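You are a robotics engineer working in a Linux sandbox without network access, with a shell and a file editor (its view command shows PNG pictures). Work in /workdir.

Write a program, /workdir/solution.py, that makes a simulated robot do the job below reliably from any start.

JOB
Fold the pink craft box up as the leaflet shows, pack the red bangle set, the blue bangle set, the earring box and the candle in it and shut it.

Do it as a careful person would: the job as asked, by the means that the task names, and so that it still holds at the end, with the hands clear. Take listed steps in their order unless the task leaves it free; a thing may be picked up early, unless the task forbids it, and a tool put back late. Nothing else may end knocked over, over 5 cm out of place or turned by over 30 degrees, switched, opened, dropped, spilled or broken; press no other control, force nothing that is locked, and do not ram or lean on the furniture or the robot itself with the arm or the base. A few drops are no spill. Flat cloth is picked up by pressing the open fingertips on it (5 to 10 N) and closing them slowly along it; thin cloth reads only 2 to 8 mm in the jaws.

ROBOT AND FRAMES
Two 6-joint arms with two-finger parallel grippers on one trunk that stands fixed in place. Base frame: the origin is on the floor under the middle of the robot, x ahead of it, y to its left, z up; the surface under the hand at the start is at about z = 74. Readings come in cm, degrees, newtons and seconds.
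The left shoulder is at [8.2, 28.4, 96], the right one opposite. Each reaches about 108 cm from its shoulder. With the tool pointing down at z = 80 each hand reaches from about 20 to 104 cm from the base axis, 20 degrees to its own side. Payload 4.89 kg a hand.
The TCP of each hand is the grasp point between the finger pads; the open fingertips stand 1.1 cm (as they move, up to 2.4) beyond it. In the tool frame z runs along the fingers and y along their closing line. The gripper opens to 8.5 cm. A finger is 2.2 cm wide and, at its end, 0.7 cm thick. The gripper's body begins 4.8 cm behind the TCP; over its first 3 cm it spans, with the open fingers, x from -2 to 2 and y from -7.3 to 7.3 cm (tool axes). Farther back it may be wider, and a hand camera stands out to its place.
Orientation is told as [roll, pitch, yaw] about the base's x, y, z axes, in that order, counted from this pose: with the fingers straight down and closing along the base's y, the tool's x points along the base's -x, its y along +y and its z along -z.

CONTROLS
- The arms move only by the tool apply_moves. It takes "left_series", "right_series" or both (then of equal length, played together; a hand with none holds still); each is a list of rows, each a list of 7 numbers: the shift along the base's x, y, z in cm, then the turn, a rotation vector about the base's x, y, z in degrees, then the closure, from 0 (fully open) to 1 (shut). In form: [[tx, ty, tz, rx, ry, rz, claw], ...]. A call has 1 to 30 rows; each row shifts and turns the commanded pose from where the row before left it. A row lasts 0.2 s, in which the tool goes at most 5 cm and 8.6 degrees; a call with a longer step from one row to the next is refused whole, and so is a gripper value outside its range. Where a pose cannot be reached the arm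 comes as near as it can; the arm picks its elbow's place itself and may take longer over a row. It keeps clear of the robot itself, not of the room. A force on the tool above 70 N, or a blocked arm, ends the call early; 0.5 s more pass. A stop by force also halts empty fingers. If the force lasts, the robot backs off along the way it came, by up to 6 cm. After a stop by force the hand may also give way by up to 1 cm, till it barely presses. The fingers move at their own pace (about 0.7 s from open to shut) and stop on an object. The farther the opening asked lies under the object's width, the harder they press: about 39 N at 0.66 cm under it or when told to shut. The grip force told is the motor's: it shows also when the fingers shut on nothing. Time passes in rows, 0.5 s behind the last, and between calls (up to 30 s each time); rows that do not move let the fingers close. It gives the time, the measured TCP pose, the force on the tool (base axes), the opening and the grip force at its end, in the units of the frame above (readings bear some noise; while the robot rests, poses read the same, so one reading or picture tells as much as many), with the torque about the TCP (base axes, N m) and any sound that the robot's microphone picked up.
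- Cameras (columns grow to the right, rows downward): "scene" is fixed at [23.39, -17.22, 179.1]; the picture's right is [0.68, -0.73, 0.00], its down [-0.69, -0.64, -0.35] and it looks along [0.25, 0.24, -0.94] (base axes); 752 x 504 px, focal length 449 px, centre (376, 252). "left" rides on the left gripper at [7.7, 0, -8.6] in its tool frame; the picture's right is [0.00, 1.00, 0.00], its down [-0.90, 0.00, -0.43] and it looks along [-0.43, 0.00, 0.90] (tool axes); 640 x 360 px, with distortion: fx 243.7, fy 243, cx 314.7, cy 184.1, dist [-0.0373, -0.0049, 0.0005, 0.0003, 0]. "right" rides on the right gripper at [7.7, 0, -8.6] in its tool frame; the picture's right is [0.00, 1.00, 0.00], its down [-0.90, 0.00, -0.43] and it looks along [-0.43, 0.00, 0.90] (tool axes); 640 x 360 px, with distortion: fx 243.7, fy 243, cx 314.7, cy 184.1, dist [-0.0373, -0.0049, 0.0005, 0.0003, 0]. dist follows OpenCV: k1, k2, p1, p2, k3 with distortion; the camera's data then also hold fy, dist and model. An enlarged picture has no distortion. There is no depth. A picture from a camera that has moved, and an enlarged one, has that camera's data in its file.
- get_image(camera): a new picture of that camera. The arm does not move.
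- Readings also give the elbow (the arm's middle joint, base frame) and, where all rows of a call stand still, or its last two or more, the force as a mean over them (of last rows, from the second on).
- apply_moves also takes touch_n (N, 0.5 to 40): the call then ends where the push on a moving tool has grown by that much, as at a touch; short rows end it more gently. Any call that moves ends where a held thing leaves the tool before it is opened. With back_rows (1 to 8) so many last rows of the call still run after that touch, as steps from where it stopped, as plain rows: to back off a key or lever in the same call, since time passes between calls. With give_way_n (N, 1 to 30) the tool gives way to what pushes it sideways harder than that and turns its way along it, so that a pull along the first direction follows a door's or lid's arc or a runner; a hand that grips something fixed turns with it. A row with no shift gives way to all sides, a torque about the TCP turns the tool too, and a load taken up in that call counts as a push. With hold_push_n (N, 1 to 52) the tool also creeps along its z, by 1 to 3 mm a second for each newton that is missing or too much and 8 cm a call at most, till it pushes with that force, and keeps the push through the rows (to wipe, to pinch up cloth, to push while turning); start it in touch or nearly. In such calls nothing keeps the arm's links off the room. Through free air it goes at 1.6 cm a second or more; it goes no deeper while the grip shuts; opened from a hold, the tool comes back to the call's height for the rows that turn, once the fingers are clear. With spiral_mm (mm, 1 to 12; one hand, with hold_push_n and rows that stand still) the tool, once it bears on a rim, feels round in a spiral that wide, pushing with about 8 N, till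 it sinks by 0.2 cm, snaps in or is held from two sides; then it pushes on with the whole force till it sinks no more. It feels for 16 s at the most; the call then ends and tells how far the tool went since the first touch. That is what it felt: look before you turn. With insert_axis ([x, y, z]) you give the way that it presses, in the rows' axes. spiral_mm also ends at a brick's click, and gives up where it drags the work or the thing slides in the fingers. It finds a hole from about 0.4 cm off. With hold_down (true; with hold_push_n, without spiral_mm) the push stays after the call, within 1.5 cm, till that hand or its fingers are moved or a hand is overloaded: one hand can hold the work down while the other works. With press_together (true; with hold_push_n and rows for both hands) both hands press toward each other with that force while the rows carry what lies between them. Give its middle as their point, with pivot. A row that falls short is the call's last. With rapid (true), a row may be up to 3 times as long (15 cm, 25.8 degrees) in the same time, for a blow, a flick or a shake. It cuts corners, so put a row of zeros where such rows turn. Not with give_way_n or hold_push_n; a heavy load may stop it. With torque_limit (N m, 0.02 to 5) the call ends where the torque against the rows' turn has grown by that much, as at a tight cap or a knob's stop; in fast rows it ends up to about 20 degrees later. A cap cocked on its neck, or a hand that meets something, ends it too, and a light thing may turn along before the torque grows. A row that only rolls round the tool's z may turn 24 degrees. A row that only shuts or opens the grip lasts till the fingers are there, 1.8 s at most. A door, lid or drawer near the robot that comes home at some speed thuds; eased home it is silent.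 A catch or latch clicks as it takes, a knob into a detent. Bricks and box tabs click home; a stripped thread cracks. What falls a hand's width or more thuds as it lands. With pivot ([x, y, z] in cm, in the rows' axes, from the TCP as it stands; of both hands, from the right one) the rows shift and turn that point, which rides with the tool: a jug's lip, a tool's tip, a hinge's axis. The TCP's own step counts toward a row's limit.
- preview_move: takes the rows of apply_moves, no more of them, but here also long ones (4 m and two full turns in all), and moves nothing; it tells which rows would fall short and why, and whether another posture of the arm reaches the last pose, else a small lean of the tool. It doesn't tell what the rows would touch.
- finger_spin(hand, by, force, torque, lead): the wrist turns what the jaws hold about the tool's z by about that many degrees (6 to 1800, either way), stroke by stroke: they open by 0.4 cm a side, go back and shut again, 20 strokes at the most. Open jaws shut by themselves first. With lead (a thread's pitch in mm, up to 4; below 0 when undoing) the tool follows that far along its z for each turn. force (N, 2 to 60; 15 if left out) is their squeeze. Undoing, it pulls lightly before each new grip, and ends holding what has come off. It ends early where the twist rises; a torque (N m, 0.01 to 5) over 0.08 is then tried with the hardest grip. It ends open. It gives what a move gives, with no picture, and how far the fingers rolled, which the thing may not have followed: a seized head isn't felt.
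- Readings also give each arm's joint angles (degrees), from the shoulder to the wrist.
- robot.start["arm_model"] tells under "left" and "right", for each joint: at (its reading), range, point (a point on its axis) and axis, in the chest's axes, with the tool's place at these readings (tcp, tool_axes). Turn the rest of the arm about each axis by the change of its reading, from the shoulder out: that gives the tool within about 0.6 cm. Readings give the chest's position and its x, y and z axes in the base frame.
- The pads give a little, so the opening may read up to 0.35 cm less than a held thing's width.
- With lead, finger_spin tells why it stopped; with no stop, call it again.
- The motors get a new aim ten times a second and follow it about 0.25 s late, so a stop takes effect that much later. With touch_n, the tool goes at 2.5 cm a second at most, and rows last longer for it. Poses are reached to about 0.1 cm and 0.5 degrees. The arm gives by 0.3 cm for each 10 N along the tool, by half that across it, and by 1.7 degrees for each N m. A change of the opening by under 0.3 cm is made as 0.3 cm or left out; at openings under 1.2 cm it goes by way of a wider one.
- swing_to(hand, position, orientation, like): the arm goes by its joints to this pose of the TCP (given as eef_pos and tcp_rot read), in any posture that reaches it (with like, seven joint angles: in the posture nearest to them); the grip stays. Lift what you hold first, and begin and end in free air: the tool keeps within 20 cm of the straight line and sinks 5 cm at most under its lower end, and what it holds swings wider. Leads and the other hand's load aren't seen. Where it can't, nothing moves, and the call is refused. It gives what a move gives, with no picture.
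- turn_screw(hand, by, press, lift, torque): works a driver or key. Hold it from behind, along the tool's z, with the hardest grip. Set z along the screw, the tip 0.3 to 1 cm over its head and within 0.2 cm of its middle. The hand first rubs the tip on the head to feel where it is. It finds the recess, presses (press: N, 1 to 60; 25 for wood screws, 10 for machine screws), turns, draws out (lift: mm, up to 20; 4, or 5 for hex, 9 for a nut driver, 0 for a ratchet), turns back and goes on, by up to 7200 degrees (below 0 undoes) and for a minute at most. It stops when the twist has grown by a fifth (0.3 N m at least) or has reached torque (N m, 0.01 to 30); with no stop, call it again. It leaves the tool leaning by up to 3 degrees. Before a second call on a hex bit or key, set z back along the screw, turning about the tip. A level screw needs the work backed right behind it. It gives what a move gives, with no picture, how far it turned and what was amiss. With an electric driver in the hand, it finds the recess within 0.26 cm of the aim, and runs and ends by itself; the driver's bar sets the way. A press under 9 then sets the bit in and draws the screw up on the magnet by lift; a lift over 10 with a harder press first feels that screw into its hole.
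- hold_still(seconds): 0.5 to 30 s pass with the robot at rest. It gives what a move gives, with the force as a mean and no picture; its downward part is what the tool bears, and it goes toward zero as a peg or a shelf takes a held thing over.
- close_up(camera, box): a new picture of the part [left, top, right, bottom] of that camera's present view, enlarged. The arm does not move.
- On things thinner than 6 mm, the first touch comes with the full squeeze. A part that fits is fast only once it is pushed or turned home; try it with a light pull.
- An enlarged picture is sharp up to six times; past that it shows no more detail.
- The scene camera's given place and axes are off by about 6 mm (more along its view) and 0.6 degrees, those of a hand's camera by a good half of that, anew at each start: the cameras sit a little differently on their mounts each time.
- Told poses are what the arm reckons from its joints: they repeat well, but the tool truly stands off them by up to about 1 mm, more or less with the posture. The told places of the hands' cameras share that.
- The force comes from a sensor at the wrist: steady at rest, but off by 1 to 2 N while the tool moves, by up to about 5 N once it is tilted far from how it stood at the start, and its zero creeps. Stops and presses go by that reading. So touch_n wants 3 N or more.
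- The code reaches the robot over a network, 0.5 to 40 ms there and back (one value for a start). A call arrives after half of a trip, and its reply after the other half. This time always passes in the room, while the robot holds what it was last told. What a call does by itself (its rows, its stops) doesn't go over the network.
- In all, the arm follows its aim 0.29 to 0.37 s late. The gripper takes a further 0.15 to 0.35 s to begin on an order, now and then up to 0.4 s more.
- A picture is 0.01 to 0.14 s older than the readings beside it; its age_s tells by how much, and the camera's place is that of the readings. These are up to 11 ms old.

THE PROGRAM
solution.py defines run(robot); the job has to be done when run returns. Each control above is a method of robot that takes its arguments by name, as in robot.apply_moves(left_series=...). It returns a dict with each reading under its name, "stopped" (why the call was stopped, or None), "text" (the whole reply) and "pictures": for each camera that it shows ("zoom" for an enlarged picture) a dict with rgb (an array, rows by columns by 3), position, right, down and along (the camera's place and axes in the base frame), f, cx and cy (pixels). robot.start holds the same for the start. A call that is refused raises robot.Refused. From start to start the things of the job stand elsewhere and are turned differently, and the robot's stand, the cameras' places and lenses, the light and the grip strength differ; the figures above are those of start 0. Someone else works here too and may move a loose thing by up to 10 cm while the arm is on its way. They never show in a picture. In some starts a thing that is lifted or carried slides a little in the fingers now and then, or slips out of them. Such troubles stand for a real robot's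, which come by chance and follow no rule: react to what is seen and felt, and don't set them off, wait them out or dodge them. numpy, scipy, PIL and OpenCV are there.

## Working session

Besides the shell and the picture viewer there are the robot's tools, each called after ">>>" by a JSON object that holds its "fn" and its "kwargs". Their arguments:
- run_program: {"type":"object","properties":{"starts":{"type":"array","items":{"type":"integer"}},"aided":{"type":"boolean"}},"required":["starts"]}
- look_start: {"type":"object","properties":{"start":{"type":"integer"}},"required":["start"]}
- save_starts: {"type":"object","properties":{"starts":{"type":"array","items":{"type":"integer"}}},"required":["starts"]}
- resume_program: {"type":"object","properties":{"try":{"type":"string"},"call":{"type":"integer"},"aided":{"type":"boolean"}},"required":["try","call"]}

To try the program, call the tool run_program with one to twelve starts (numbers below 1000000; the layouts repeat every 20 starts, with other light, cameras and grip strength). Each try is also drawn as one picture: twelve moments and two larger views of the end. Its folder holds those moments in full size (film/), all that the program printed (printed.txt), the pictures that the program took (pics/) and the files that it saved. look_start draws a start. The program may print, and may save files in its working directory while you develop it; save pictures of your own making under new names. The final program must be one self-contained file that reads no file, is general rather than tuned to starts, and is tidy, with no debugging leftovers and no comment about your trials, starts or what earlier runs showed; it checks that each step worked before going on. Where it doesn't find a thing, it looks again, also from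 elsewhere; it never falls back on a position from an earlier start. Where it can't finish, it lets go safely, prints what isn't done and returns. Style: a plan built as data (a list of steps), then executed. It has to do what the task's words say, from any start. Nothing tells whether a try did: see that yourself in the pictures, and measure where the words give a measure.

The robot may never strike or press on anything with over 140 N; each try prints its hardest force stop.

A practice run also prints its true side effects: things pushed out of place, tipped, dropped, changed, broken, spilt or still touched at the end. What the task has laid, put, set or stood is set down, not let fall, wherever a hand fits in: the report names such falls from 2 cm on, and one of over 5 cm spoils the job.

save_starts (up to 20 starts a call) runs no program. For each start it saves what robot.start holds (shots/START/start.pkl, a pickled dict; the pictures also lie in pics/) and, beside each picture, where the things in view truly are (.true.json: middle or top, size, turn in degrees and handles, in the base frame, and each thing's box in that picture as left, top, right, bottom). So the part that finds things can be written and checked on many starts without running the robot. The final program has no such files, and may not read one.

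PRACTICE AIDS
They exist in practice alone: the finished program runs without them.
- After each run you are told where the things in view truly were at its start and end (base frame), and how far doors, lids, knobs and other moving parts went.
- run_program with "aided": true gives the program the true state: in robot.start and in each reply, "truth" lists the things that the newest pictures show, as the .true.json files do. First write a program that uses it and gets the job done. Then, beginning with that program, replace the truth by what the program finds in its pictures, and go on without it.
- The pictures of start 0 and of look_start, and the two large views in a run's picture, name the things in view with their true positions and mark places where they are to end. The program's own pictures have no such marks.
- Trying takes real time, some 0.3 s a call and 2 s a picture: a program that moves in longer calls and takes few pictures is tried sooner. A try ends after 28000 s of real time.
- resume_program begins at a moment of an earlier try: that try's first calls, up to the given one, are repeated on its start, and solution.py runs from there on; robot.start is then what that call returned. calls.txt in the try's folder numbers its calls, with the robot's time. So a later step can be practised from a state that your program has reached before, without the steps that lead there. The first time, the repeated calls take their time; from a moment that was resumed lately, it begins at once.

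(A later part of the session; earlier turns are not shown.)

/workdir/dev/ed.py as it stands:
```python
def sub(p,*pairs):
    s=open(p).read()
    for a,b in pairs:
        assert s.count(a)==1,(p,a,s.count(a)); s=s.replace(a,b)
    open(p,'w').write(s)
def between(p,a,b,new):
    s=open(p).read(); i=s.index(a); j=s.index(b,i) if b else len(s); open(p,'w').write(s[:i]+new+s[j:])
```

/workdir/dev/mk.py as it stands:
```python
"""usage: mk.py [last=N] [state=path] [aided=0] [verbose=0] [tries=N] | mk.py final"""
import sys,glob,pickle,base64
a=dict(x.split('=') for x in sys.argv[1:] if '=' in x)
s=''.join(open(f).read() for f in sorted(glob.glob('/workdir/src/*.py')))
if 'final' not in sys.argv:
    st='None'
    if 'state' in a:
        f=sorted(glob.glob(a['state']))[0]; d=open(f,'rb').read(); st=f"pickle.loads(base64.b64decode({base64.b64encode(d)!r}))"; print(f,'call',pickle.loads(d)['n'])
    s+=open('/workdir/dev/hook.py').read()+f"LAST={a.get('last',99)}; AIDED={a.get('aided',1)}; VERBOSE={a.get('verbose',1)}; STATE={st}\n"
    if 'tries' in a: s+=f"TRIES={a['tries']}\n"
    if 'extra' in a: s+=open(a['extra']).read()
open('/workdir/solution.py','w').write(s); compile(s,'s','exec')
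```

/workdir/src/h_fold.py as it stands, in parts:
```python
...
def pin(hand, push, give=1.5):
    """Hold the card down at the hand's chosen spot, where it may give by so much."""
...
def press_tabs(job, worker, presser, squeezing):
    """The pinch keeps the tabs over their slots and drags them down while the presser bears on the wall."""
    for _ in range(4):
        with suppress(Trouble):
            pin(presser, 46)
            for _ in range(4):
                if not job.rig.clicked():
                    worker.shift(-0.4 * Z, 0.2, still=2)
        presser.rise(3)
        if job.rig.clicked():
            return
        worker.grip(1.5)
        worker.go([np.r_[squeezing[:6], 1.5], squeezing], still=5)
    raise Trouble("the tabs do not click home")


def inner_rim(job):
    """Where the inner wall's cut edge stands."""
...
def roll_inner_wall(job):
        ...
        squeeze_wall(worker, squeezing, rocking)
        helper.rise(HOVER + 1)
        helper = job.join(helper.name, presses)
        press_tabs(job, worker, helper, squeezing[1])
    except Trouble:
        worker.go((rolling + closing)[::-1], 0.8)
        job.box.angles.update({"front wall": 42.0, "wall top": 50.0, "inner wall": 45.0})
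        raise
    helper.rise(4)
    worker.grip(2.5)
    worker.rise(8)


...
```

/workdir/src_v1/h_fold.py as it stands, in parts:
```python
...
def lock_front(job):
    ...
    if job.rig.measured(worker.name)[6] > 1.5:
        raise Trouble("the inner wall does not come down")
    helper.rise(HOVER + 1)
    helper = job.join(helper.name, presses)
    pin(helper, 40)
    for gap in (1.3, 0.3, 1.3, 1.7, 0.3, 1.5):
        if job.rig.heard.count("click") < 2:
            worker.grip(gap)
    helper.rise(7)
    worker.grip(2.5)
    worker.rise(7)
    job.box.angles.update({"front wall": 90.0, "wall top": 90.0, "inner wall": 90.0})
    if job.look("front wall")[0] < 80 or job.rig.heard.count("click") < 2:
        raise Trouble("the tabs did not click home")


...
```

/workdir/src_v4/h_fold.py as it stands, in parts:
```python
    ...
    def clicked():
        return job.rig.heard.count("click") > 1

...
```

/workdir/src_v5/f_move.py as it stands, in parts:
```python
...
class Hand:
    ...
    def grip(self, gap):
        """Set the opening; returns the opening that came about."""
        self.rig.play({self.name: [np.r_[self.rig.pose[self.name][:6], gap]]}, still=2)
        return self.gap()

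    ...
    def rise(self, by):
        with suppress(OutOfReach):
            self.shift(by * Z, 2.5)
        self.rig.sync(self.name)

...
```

```bash
cd /workdir && cat /tmp/fk2.out; for s in 59 60 61 62 63 64 65 66 67 68 69 70; do echo "== $s"; awk '/STEP 7/{f=1} /STEP 8/{f=0} f' runs/063_start$s/log.txt | cut -c1-230 | grep -v ' look \[\]'; done; grep -l TROUBLE runs/063_*/log.txt
```

```text
34 make room at the back 19s l [ 0.  -8.2  0.   0.   0. ] cl [9.  9.  9.  9.  4.4] ap 99.0 0.0s PARK0 PARK10 PARK0 PARK20
38 make room at the back 19s l [0.  8.2 0.  0.  0. ] cl [9.  9.  9.  9.  4.3] ap 99.0 0.0s PARK0 PARK10 PARK0 PARK20
54 make room at the back 18s l [ 0.  -8.2  0.   0.   0. ] cl [9.  9.  9.  9.  4.6] ap 99.0 0.0s PARK0 PARK10 PARK0 PARK20
58 make room at the back 17s l [0.  8.2 0.  0.  0. ] cl [9.  9.  9.  9.  4.4] ap 99.0 0.0s PARK0 PARK10 PARK0 PARK20
74 make room at the back 18s l [ 0.  -8.2  0.   0.   0. ] cl [9.  9.  9.  9.  4.6] ap 99.0 0.0s PARK0 PARK10 PARK0 PARK20
78 make room at the back 18s l [0.  8.2 0.  0.  0. ] cl [9.  9.  9.  9.  4.3] ap 99.0 0.0s PARK0 PARK10 PARK0 PARK20
94 make room at the back 19s l [ 0.  -8.2  0.   0.   0. ] cl [9.  9.  9.  9.  4.6] ap 99.0 0.0s PARK0 PARK10 PARK0 PARK20
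98 make room at the back 19s l [0.  8.2 0.  0.  0. ] cl [9.  9.  9.  9.  4.4] ap 99.0 0.0s PARK0 PARK10 PARK0 PARK20
80
== 59
[118 237s] STEP 7 roll the inner wall over and lock it real 430
[118 237s]  plan r [-16.64  -3.28  12.16 -15.   -10.    90.     5.2 ] l [  7.05   0.    10.54   8.     0.   180.     8.52] 0.2s
[141 281s] TEXT heard: click, click
[148 289s]  look ['fw'] [57.23 -2.4  25.39] err [-0.12 -0.01  0.01] fw=89/89 wt=90/92 iw=90/87 ls=91/91 lfe=90/90 lbe=85/84 rs=91/91 rfe=90/90 rbe=83/82
== 60
[116 224s] STEP 7 roll the inner wall over and lock it real 424
[116 224s]  plan r [-16.65  -3.28  12.16 -15.   -10.    90.     5.2 ] l [  7.05   0.    10.54   8.     0.   180.     8.52] 0.2s
[138 266s] TEXT heard: click, click
[145 273s]  look ['fw'] [41.73  5.32 18.  ] err [-0.03  0.01 -0.11] fw=89/89 wt=90/92 iw=90/87 ls=92/92 lfe=90/90 lbe=84/84 rs=91/91 rfe=90/90 rbe=84/82
== 61
[118 228s] STEP 7 roll the inner wall over and lock it real 444
[118 228s]  plan r [-16.76  -3.28  12.16 -15.   -10.    90.     5.2 ] l [  7.05   0.    10.54   8.     0.   180.     8.52] 0.2s
[133 258s] STOP stopped in row 3 (left hand): the held thing left the tool; the commanded pose is now the measured one
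[142 274s] TEXT heard: click, click
[148 279s]  look ['fw'] [52.9  -4.59 37.93] err [-0.05  0.    0.32] fw=89/90 wt=90/80 iw=90/99 ls=91/91 lfe=90/90 lbe=88/87 rs=91/91 rfe=91/90 rbe=86/86
== 62
[117 220s] STEP 7 roll the inner wall over and lock it real 387
[117 220s]  plan l [-16.59   3.28  12.16 -15.    10.   -90.     5.2 ] r [  7.05   0.    10.54   8.     0.   180.     8.52] 0.2s
[129 245s] STOP stopped in row 9 (left hand): the held thing left the tool; the commanded pose is now the measured one
[147 280s] TEXT heard: click, click
[154 286s]  look ['fw'] [ 47.51  -2.27 -37.94] err [ 0.02  0.04 -0.15] fw=89/89 wt=90/80 iw=90/99 ls=89/89 lfe=90/90 lbe=85/85 rs=89/89 rfe=90/90 rbe=88/87
== 63
[130 235s] STEP 7 roll the inner wall over and lock it real 414
[130 235s]  plan l [-16.59   4.    12.19 -15.     0.   -90.     5.2 ] r [  7.14   0.    10.52  13.     0.   180.     8.52] 0.2s
[150 274s] TEXT heard: click, click
[157 280s]  look ['fw'] [ 41.07   5.92 -14.09] err [-0.08  0.08 -0.08] fw=89/89 wt=90/91 iw=90/88 ls=91/91 lfe=90/90 lbe=82/82 rs=91/91 rfe=90/90 rbe=84/84
== 64
[120 232s] STEP 7 roll the inner wall over and lock it real 399
[120 232s]  plan r [-16.65  -3.28  12.16 -15.   -10.    90.     5.2 ] l [  7.05   0.    10.54   8.     0.   180.     8.52] 0.2s
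[132 256s] STOP stopped in row 8 (right hand): the held thing left the tool; the commanded pose is now the measured one
[150 292s] TEXT heard: click, click
[157 298s]  look ['fw'] [51.38 -0.86 45.51] err [-0.09  0.03  0.02] fw=89/90 wt=90/79 iw=90/100 ls=88/89 lfe=90/90 lbe=87/87 rs=89/89 rfe=90/90 rbe=87/86
== 65
[118 226s] STEP 7 roll the inner wall over and lock it real 403
[118 226s]  plan r [-16.66  -3.28  12.16 -15.   -10.    90.     5.2 ] l [  7.05   0.    10.54   8.     0.   180.     8.52] 0.2s
[138 263s] TEXT heard: click, click
[145 270s]  look ['fw'] [50.29 -9.28  3.29] err [-0.04 -0.09 -0.11] fw=89/89 wt=90/92 iw=90/87 ls=91/91 lfe=90/90 lbe=83/83 rs=91/91 rfe=90/90 rbe=82/81
== 66
[118 220s] STEP 7 roll the inner wall over and lock it real 394
[118 220s]  plan r [-16.69  -3.28  12.16 -15.   -10.    90.     5.2 ] l [  7.05   0.    10.54   8.     0.   180.     8.52] 0.2s
[140 258s] TEXT heard: click, click
[147 264s]  look ['fw'] [43.6   1.03 31.47] err [-0.12 -0.01  0.2 ] fw=89/89 wt=90/92 iw=90/87 ls=91/92 lfe=90/90 lbe=86/85 rs=91/91 rfe=90/90 rbe=84/83
== 67
[128 233s] STEP 7 roll the inner wall over and lock it real 416
[128 233s]  plan l [-16.63   4.    12.19 -15.     0.   -90.     5.2 ] r [  7.14   0.    10.52  13.     0.   180.     8.52] 0.2s
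[150 277s] TEXT heard: click, click
[157 283s]  look ['fw'] [41.85 10.6  -2.39] err [-0.2  -0.01  0.04] fw=89/89 wt=90/92 iw=90/87 ls=91/91 lfe=90/90 lbe=82/82 rs=91/91 rfe=90/90 rbe=86/84
== 68
[118 223s] STEP 7 roll the inner wall over and lock it real 414
[118 223s]  plan l [-16.68   3.28  12.16 -15.    10.   -90.     5.2 ] r [  7.05   0.    10.54   8.     0.   180.     8.52] 0.1s
[148 282s] TEXT heard: click, click
[155 288s]  look ['fw'] [51.53 10.44  4.58] err [-0.17 -0.   -0.07] fw=88/90 wt=90/78 iw=90/101 ls=89/89 lfe=90/90 lbe=83/82 rs=89/89 rfe=90/90 rbe=84/83
== 69
[115 220s] STEP 7 roll the inner wall over and lock it real 436
[115 220s]  plan r [-16.67  -3.28  12.16 -15.   -10.    90.     5.2 ] l [  7.05   0.    10.54   8.     0.   180.     8.52] 0.2s
[137 261s] TEXT heard: click, click
[144 268s]  look ['fw'] [46.27 -1.84 17.53] err [-0.06  0.03 -0.24] fw=89/89 wt=90/93 iw=90/86 ls=91/91 lfe=90/90 lbe=87/86 rs=92/91 rfe=90/90 rbe=85/85
== 70
[129 237s] STEP 7 roll the inner wall over and lock it real 435
[129 237s]  plan r [-16.6   -4.    12.19 -15.     0.    90.     5.2 ] l [  7.14   0.    10.52  13.     0.   180.     8.52] 0.2s
[141 257s] STOP stopped in row 9 (right hand): the held thing left the tool; the commanded pose is now the measured one
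[150 276s] TEXT heard: click, click
[157 282s]  look ['fw'] [41.   -2.81 20.94] err [-0.16 -0.03  0.33] fw=88/89 wt=90/92 iw=90/87 ls=91/91 lfe=90/90 lbe=87/86 rs=91/91 rfe=90/90 rbe=84/84
```

```bash
cd /workdir && ls runs/063_start61 | head -40; sed -n 128,148p runs/063_start61/calls.txt | cut -c1-200; echo; sed -n 128,148p runs/063_start59/calls.txt | cut -c1-200; echo; for r in 04[0-9] 05[0-9] 06[0-3]; do for f in runs/${r}_start*/log.txt; do [ -f $f ] && grep -H "look \['fw'\].*iw=90" $f | sed -E 's/runs\/(.*)\/log.txt.*(wt=[0-9\/]+ iw=[0-9\/]+).*/\1 \2/' | head -1; done; done | column -c 200
```

```text
calls.txt
film
film.png
log.txt
looks.pkl
pics
printed.txt
solution.py
state0_0.pkl
state10_176.pkl
state11_195.pkl
state12_215.pkl
state13_234.pkl
state14_246.pkl
state15_263.pkl
state16_284.pkl
state17_301.pkl
state18_318.pkl
state19_320.pkl
state1_21.pkl
state20_321.pkl
state21_322.pkl
state22_323.pkl
state23_342.pkl
state2_39.pkl
state3_58.pkl
state4_58.pkl
state5_77.pkl
state6_96.pkl
state7_118.pkl
state8_148.pkl
state9_161.pkl
128 247.9 s apply_moves
129 250.7 s apply_moves
130 253.3 s apply_moves
131 255.3 s apply_moves
132 257.4 s apply_moves
133 258.5 s apply_moves
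134 259.8 s apply_moves
135 263.2 s apply_moves
136 264.4 s apply_moves
137 266.3 s apply_moves
138 267.9 s apply_moves
139 269.5 s apply_moves
140 271.1 s apply_moves
141 272.8 s apply_moves
142 273.8 s apply_moves
143 275.6 s apply_moves
144 277.9 s apply_moves
145 279.4 s apply_moves
146 279.4 s get_image
147 279.5 s get_image
148 280.1 s close_up

128 252.5 s apply_moves
129 254.8 s apply_moves
130 257.6 s apply_moves
131 259.7 s apply_moves
132 261.8 s apply_moves
133 265.3 s apply_moves
134 266.8 s apply_moves
135 271.2 s apply_moves
136 272.6 s apply_moves
137 274.5 s apply_moves
138 276.2 s apply_moves
139 277.9 s apply_moves
140 279.6 s apply_moves
141 281.4 s apply_moves
142 282.5 s apply_moves
143 284.6 s apply_moves
144 287.1 s apply_moves
145 288.7 s apply_moves
146 288.7 s get_image
147 288.7 s get_image
148 289.4 s close_up
bash: column: command not found
```

```bash
cd /workdir && for r in 04[0-9] 05[0-9] 06[0-3]; do for f in runs/${r}_start*/log.txt; do [ -f $f ] && grep -H "look \['fw'\].*iw=90" $f | sed -E 's/runs\/(.*)\/log.txt.*wt=90\/([0-9]+) iw=90\/([0-9]+).*/\1:\2,\3/' | head -1; done; done | cut -c1-40 | tr '\n' ' '; python dev/mk.py last=7 state='runs/063_start61/state7_*' verbose=1
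```

```text
040_start0:93,86 040_start1:95,85 040_start10:93,86 040_start2:90,89 040_start4:93,86 040_start6:92,87 040_start7:88,91 040_start9:93,86 043_start6:93,86 048_start25:94,85 048_start28:94,86 048_start31:93,86 048_start32:93,86 048_start33:93,86 048_start34:92,87 048_start35:93,86 048_start36:94,85 048_start37:92,87 048_start38:94,86 048_start39:90,89 049_start40:93,86 049_start42:91,88 049_start43:93,86 049_start44:94,85 049_start46:92,87 049_start47:93,86 049_start48:92,87 049_start50:90,89 049_start56:93,86 049_start58:91,88 050_start41:90,89 054_start41:87,92 060_start41:90,89 060_start45:81,98 060_start47:92,87 060_start49:92,87 060_start51:79,100 060_start52:93,86 060_start53:92,87 060_start54:90,89 060_start55:88,91 060_start57:84,95 runs/060_start58/log.txt:[157 276s]  loo 062_start45:92,87 063_start59:92,87 063_start60:92,87 063_start61:80,99 063_start62:80,99 063_start63:91,88 063_start64:79,100 063_start65:92,87 063_start66:92,87 063_start67:92,87 063_start68:78,101 063_start69:93,86 063_start70:92,87 runs/063_start61/state7_118.pkl call 118
```

>>> {"fn": "resume_program", "kwargs": {"try": "063_start61", "call": 118, "aided": true}}

```text
start 61: the program ran to its end; ended at 295 s after 39 calls; force stops 0; side effects: none; picture: runs/064_start61/film.png
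truly, at the start (base frame, cm): pink craft box middle [52.0, -4.5, 74.1], turned -52.0 degrees; bangle set middle [34.7, 10.6, 74.9], turned -149.0 degrees; pink craft box inside top [52.1, -4.4, 74.3], turned -52.0 degrees; bangle set middle [74.4, -8.1, 74.9], turned -34.0 degrees; earring box middle [47.0, 18.8, 74.9], turned 150.0 degrees; candle middle [67.8, -16.0, 74.9], turned 177.0 degrees; craft box leaflet middle [84.8, 28.2, 87.3], turned -45.0 degrees; pink craft box right side middle [58.5, -12.7, 74.1], turned to 0.0 degrees (shut 90.0, open 0.0); pink craft box right front ear middle [50.9, -18.7, 74.1], turned to -0.0 degrees (shut 90.0, open 0.0); pearl coil middle [77.2, -33.7, 74.5], turned -5.0 degrees; pink craft box left lid wing middle [60.7, 14.4, 74.1], turned to 0.0 degrees (shut 90.0, open 0.0); pearl coil middle [81.9, -29.0, 74.5], turned 155.0 degrees; pink craft box lid flap middle [73.0, 12.1, 74.1], turned to 0.0 degrees (shut 90.0, open 0.0); pink craft box right back ear middle [65.8, -6.9, 74.1], turned to 0.0 degrees (shut 90.0, open 0.0); pearl coil middle [81.9, -38.3, 74.5], turned 125.0 degrees; pearl coil middle [86.5, -24.3, 74.5], turned 85.0 degrees
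truly, at the end (base frame, cm): pink craft box middle [52.5, -4.9, 74.2], turned -52.0 degrees; bangle set middle [34.7, 10.6, 74.9], turned -149.0 degrees; pink craft box inside top [52.7, -4.8, 74.3], turned -52.0 degrees; bangle set middle [74.4, -8.1, 74.9], turned -34.0 degrees; earring box middle [47.0, 18.8, 74.9], turned 150.0 degrees; candle middle [67.8, -16.0, 74.9], turned 177.0 degrees; pink craft box wall top middle [47.1, -9.1, 78.7], turned to 80.1 degrees (shut 90.0, open 0.0); pink craft box right front ear middle [50.4, -13.3, 76.5], turned to 89.6 degrees (shut 90.0, open 0.0); pink craft box inner wall middle [47.4, -8.9, 76.5], turned to 98.9 degrees (shut 90.0, open 0.0); pink craft box front wall middle [46.9, -9.3, 76.4], turned to 89.4 degrees (shut 90.0, open 0.0); pink craft box left side middle [47.5, 1.6, 76.4], turned to 88.9 degrees (shut 90.0, open 0.0); pink craft box right side middle [57.5, -11.4, 76.4], turned to 88.9 degrees (shut 90.0, open 0.0); pink craft box right back ear middle [61.6, -5.1, 76.4], turned to 85.4 degrees (shut 90.0, open 0.0); pink craft box left back ear middle [54.6, 3.8, 76.4], turned to 87.2 degrees (shut 90.0, open 0.0); pink craft box back wall middle [60.0, 0.9, 74.2], turned to -0.0 degrees (shut 90.0, open 0.0); pink craft box lid middle [67.0, 6.3, 74.1], turned to 0.0 degrees (shut 90.0, open 0.0)
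truly, parts that move: pink craft box right side turns from 90 (shut) to 0 (open) degrees: 0 at the start, 0 to 137.5 on the way, 88.9 at the end; pink craft box right front ear turns from 90 (shut) to 0 (open) degrees: -0 at the start, -5.9 to 126 on the way, 89.6 at the end; pink craft box left lid wing turns from 90 (shut) to 0 (open) degrees: 0 at the start, 0 to 0 on the way, -0 at the end; pink craft box lid flap turns from 90 (shut) to 0 (open) degrees: 0 at the start, 0 to 0 on the way, 0 at the end; pink craft box right back ear turns from 90 (shut) to 0 (open) degrees: 0 at the start, -5.8 to 153.4 on the way, 85.4 at the end; pink craft box left back ear turns from 90 (shut) to 0 (open) degrees: 0 at the start, -9 to 154.7 on the way, 87.2 at the end; pink craft box inner wall turns from 90 (shut) to 0 (open) degrees: -0 at the start, -0 to 136.7 on the way, 98.9 at the end; pink craft box wall top turns from 90 (shut) to 0 (open) degrees: -0 at the start, -0 to 81.9 on the way, 80.1 at the end
The box is folded, packed and shut.
```

```bash
cd /workdir && cut -c1-200 runs/064_start61/log.txt; grep -n "def press_tabs" -A18 src_v4/h_fold.py; grep -n "def roll_inner_wall" -A50 src_v4/h_fold.py | tail -36; cat /tmp/x3.py
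```

```text
[119 229s] STEP 7 roll the inner wall over and lock it real 288
[119 229s]  plan r [-16.76  -3.28  12.16 -15.   -10.    90.     5.2 ] l [  7.05   0.    10.54   8.     0.   180.     8.52] 0.2s
[120 236s]    mv r 26 [-16.64  -3.29  12.14] F [-0.03  0.28 -0.6 ] w 5.29 0.2
[121 238s]    mv l 6 [ 7.07 -0.03 10.6 ] F [-0.5   0.01 -1.4 ] w 8.53 0.0
[124 238s]  look [] [52.68 -4.65 38.02] err [0.11 0.01 0.32] fw=45/43 wt=6/4 iw=24/28 ls=72/73 lfe=87 lbe=89/88 rs=72/72 rfe=86/83 rbe=88/88
[125 240s]    mv l 6 [ 7.07 -0.02  5.87] F [-1.23  0.7   3.3 ] w 8.56 0.9
[126 242s]    mv l 6 [7.07 0.01 4.24] F [-1.48  1.03  7.5 ] w 8.8 2.8
[127 244s]    mv l 6 [ 7.14 -0.11  3.85] F [-1.03  0.3  15.  ] w 8.8 0.3
[128 245s]    mv r 4 [-16.75  -3.2    7.62] F [-0.44  0.09 -0.4 ] w 5.29 0.1
[129 248s]    mv r 11 [-7.83 -3.13  6.94] F [-2.94  0.14  1.  ] w 5.32 0.0
[130 250s]    mv r 8 [-6.38 -3.38  5.79] F [-0.08  0.06  2.7 ] w 3.83 1.2
[131 253s]    mv r 10 [-6.04 -3.37  4.44] F [ 6.72 -0.18  3.1 ] w 2.27 5.5
[132 256s]    mv r 7 [-6.68 -3.41  4.62] F [ 0.05 -0.42  5.2 ] w 1.19 41.5
[133 258s]    mv r 7 [-6.93 -3.39  4.34] F [-1.46 -0.89  1.4 ] w 0.92 42.0
[134 259s] STOP stopped in row 3 (left hand): the held thing left the tool; the commanded pose is now the measured one
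[134 259s]    mv l 4 [7.13 0.05 6.9 ] F [-0.78 -0.02 -1.  ] w 8.53 0.0
[135 260s]    mv l 3 [ 7.11  0.05 13.21] F [-0.29  0.61 -1.8 ] w 8.53 0.1
[136 264s]    mv l 14 [-6.76  6.76 10.26] F [-0.18 -0.24 -1.2 ] w 0.0 34.3
[137 265s]    mv l 3 [-6.75  6.75  8.03] F [ 0.06  0.08 -0.5 ] w 0.0 33.7
[138 267s]    mv l 6 [-6.74  6.71  7.56] F [-2.69  8.58 45.5 ] w 0.0 32.6
[139 269s]    mv r 5 [-6.81 -3.41  4.32] F [-1.   -1.12  8.8 ] w 0.92 42.2
[140 270s]    mv r 5 [-6.8  -3.41  4.3 ] F [-3.05 -0.66 16.2 ] w 0.92 42.1
[141 272s]    mv r 5 [-6.77 -3.45  4.22] F [-6.19  0.52 27.  ] w 0.92 42.3
[142 273s]    mv r 5 [-6.77 -3.46  4.19] F [-9.13 -1.62 35.  ] w 0.92 42.1
[143 275s]    mv l 2 [-6.77  6.75  8.49] F [ 0.17 -0.26 -0.7 ] w 0.0 33.4
[144 278s]    mv r 3 [-6.77 -3.44  4.19] F [-0.39  0.31  0.2 ] w 1.32 2.3
[145 281s]    mv r 7 [-6.96 -3.38  4.36] F [-0.41  0.45 -0.6 ] w 0.92 33.7
[146 282s]    mv l 4 [-6.72  6.7   8.07] F [-0.8   0.12 -0.6 ] w 0.0 33.6
[147 284s]    mv l 6 [-6.69  6.66  7.56] F [-0.07  8.68 44.6 ] w 0.0 33.5
[148 286s]    mv r 5 [-6.98 -3.44  4.18] F [-0.17 -3.3   0.6 ] w 0.92 34.0
[149 287s]    mv r 5 [-6.98 -3.45  4.03] F [-1.81 -3.28  8.  ] w 0.92 34.4
[150 289s] TEXT heard: click, click
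[150 289s]    mv r 5 [-6.95 -3.44  3.96] F [-3.58 -2.79 15.9 ] w 0.92 34.5
[151 290s]    mv l 2 [-6.78  6.71  8.34] F [-0.37 -0.47 -1.3 ] w 0.0 33.8
[152 291s]    mv l 2 [-6.76  6.78 12.37] F [-0.48 -0.13 -1.  ] w 0.0 33.6
[153 293s]    mv r 3 [-6.93 -3.44  3.97] F [0.12 0.16 0.4 ] w 2.51 0.1
[154 294s]    mv r 4 [-6.94 -3.32 11.24] F [ 0.54  0.21 -0.4 ] w 2.51 0.1
[157 294s]  look ['fw'] [52.57 -4.84 37.5 ] err [-0.05 -0.02  0.18] fw=90/89 wt=90/80 iw=90/99 ls=88/89 lfe=90/90 lbe=87/87 rs=89/89 rfe=90/90 rbe=86/85
[157 294s] END real 382
277:def press_tabs(job, worker, presser, squeezing):
278-    """The pinch keeps the tabs over their slots and drags them down while the presser bears on the wall."""
279-    def clicked():
280-        return job.rig.heard.count("click") > 1
281-
282-    for _ in range(3):
283-        pin(presser, 46)
284-        for _ in range(4):
285-            if not clicked():
286-                worker.shift(-0.4 * Z, 0.2, still=2)
287-        worker.grip(1.5)
288-        presser.rise(3)
289-        if clicked():
290-            return True
291-        worker.go([np.r_[squeezing[:6], 1.5], squeezing], still=5)
292-    return False
293-
294-
295-def lock_front(job):
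exec(open('/tmp/x1.py').read()) if 0 else None
_go=Hand.go
def go(self,ways,*a,**k):
    r=_go(self,ways,*a,**k)
    SEEN.clear(); tp,ang=truth(self.job); log('      truth',{short(n):round(x) for n,x in ang.items() if n in('front wall','wall top','inner wall')})
    return r
Hand.go=go
def exp(job):
    rig=job.rig
    for h in HANDS: rig.sync(h)
    rig.pose['right'][6]=0.3; rig.pose['left'][6]=OPEN
    w=Hand(job,'right',np.array([[0,0,0,0,0,90.,0]]),0); v,sl=-3,-10
    def P(z,lean,gap,u=None): return np.r_[way((FRONT_WALL_AT-2.6*max(sin(lean),0)*.5 if u is None else u,v,z),(lean,sl))[:6],gap]
    rolling, closing, squeezing, rocking = rolling_ways(v,sl,vec(-12,0,7))
    w.go(np.linspace(*squeezing, 5), still=2)
    for _ in range(6):
        if 1.2 < w.gap() < 2.6: w.go(rocking, .2, still=2)
def make_plan(): return [Step('exp',exp)]
```

```bash
cd /workdir && cp -r src src_v6 && cat > /tmp/ed1.py <<'EOF'
exec(open('/workdir/dev/ed.py').read())
sub('/workdir/src/h_fold.py',
("""        presser.rise(3)
        if job.rig.clicked():
            return
        worker.grip(1.5)
""","""        if job.rig.clicked():
            worker.grip(1.5)
            with suppress(Trouble):
                pin(presser, 46)
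            return
        presser.rise(3)
        worker.grip(1.5)
"""),
('''    """The pinch keeps the tabs over their slots and drags them down while the presser bears on the wall."""
''','''    """The pinch keeps the tabs over their slots and drags them down while the presser bears on the wall.

    Once they have clicked, the pinch lets go and a last press seats the wall.
    """
'''),
("    helper.rise(4)\n","    helper.rise(7)\n"))
EOF
python /tmp/ed1.py && python dev/mk.py last=7 verbose=1
```

```text
(no output)
```

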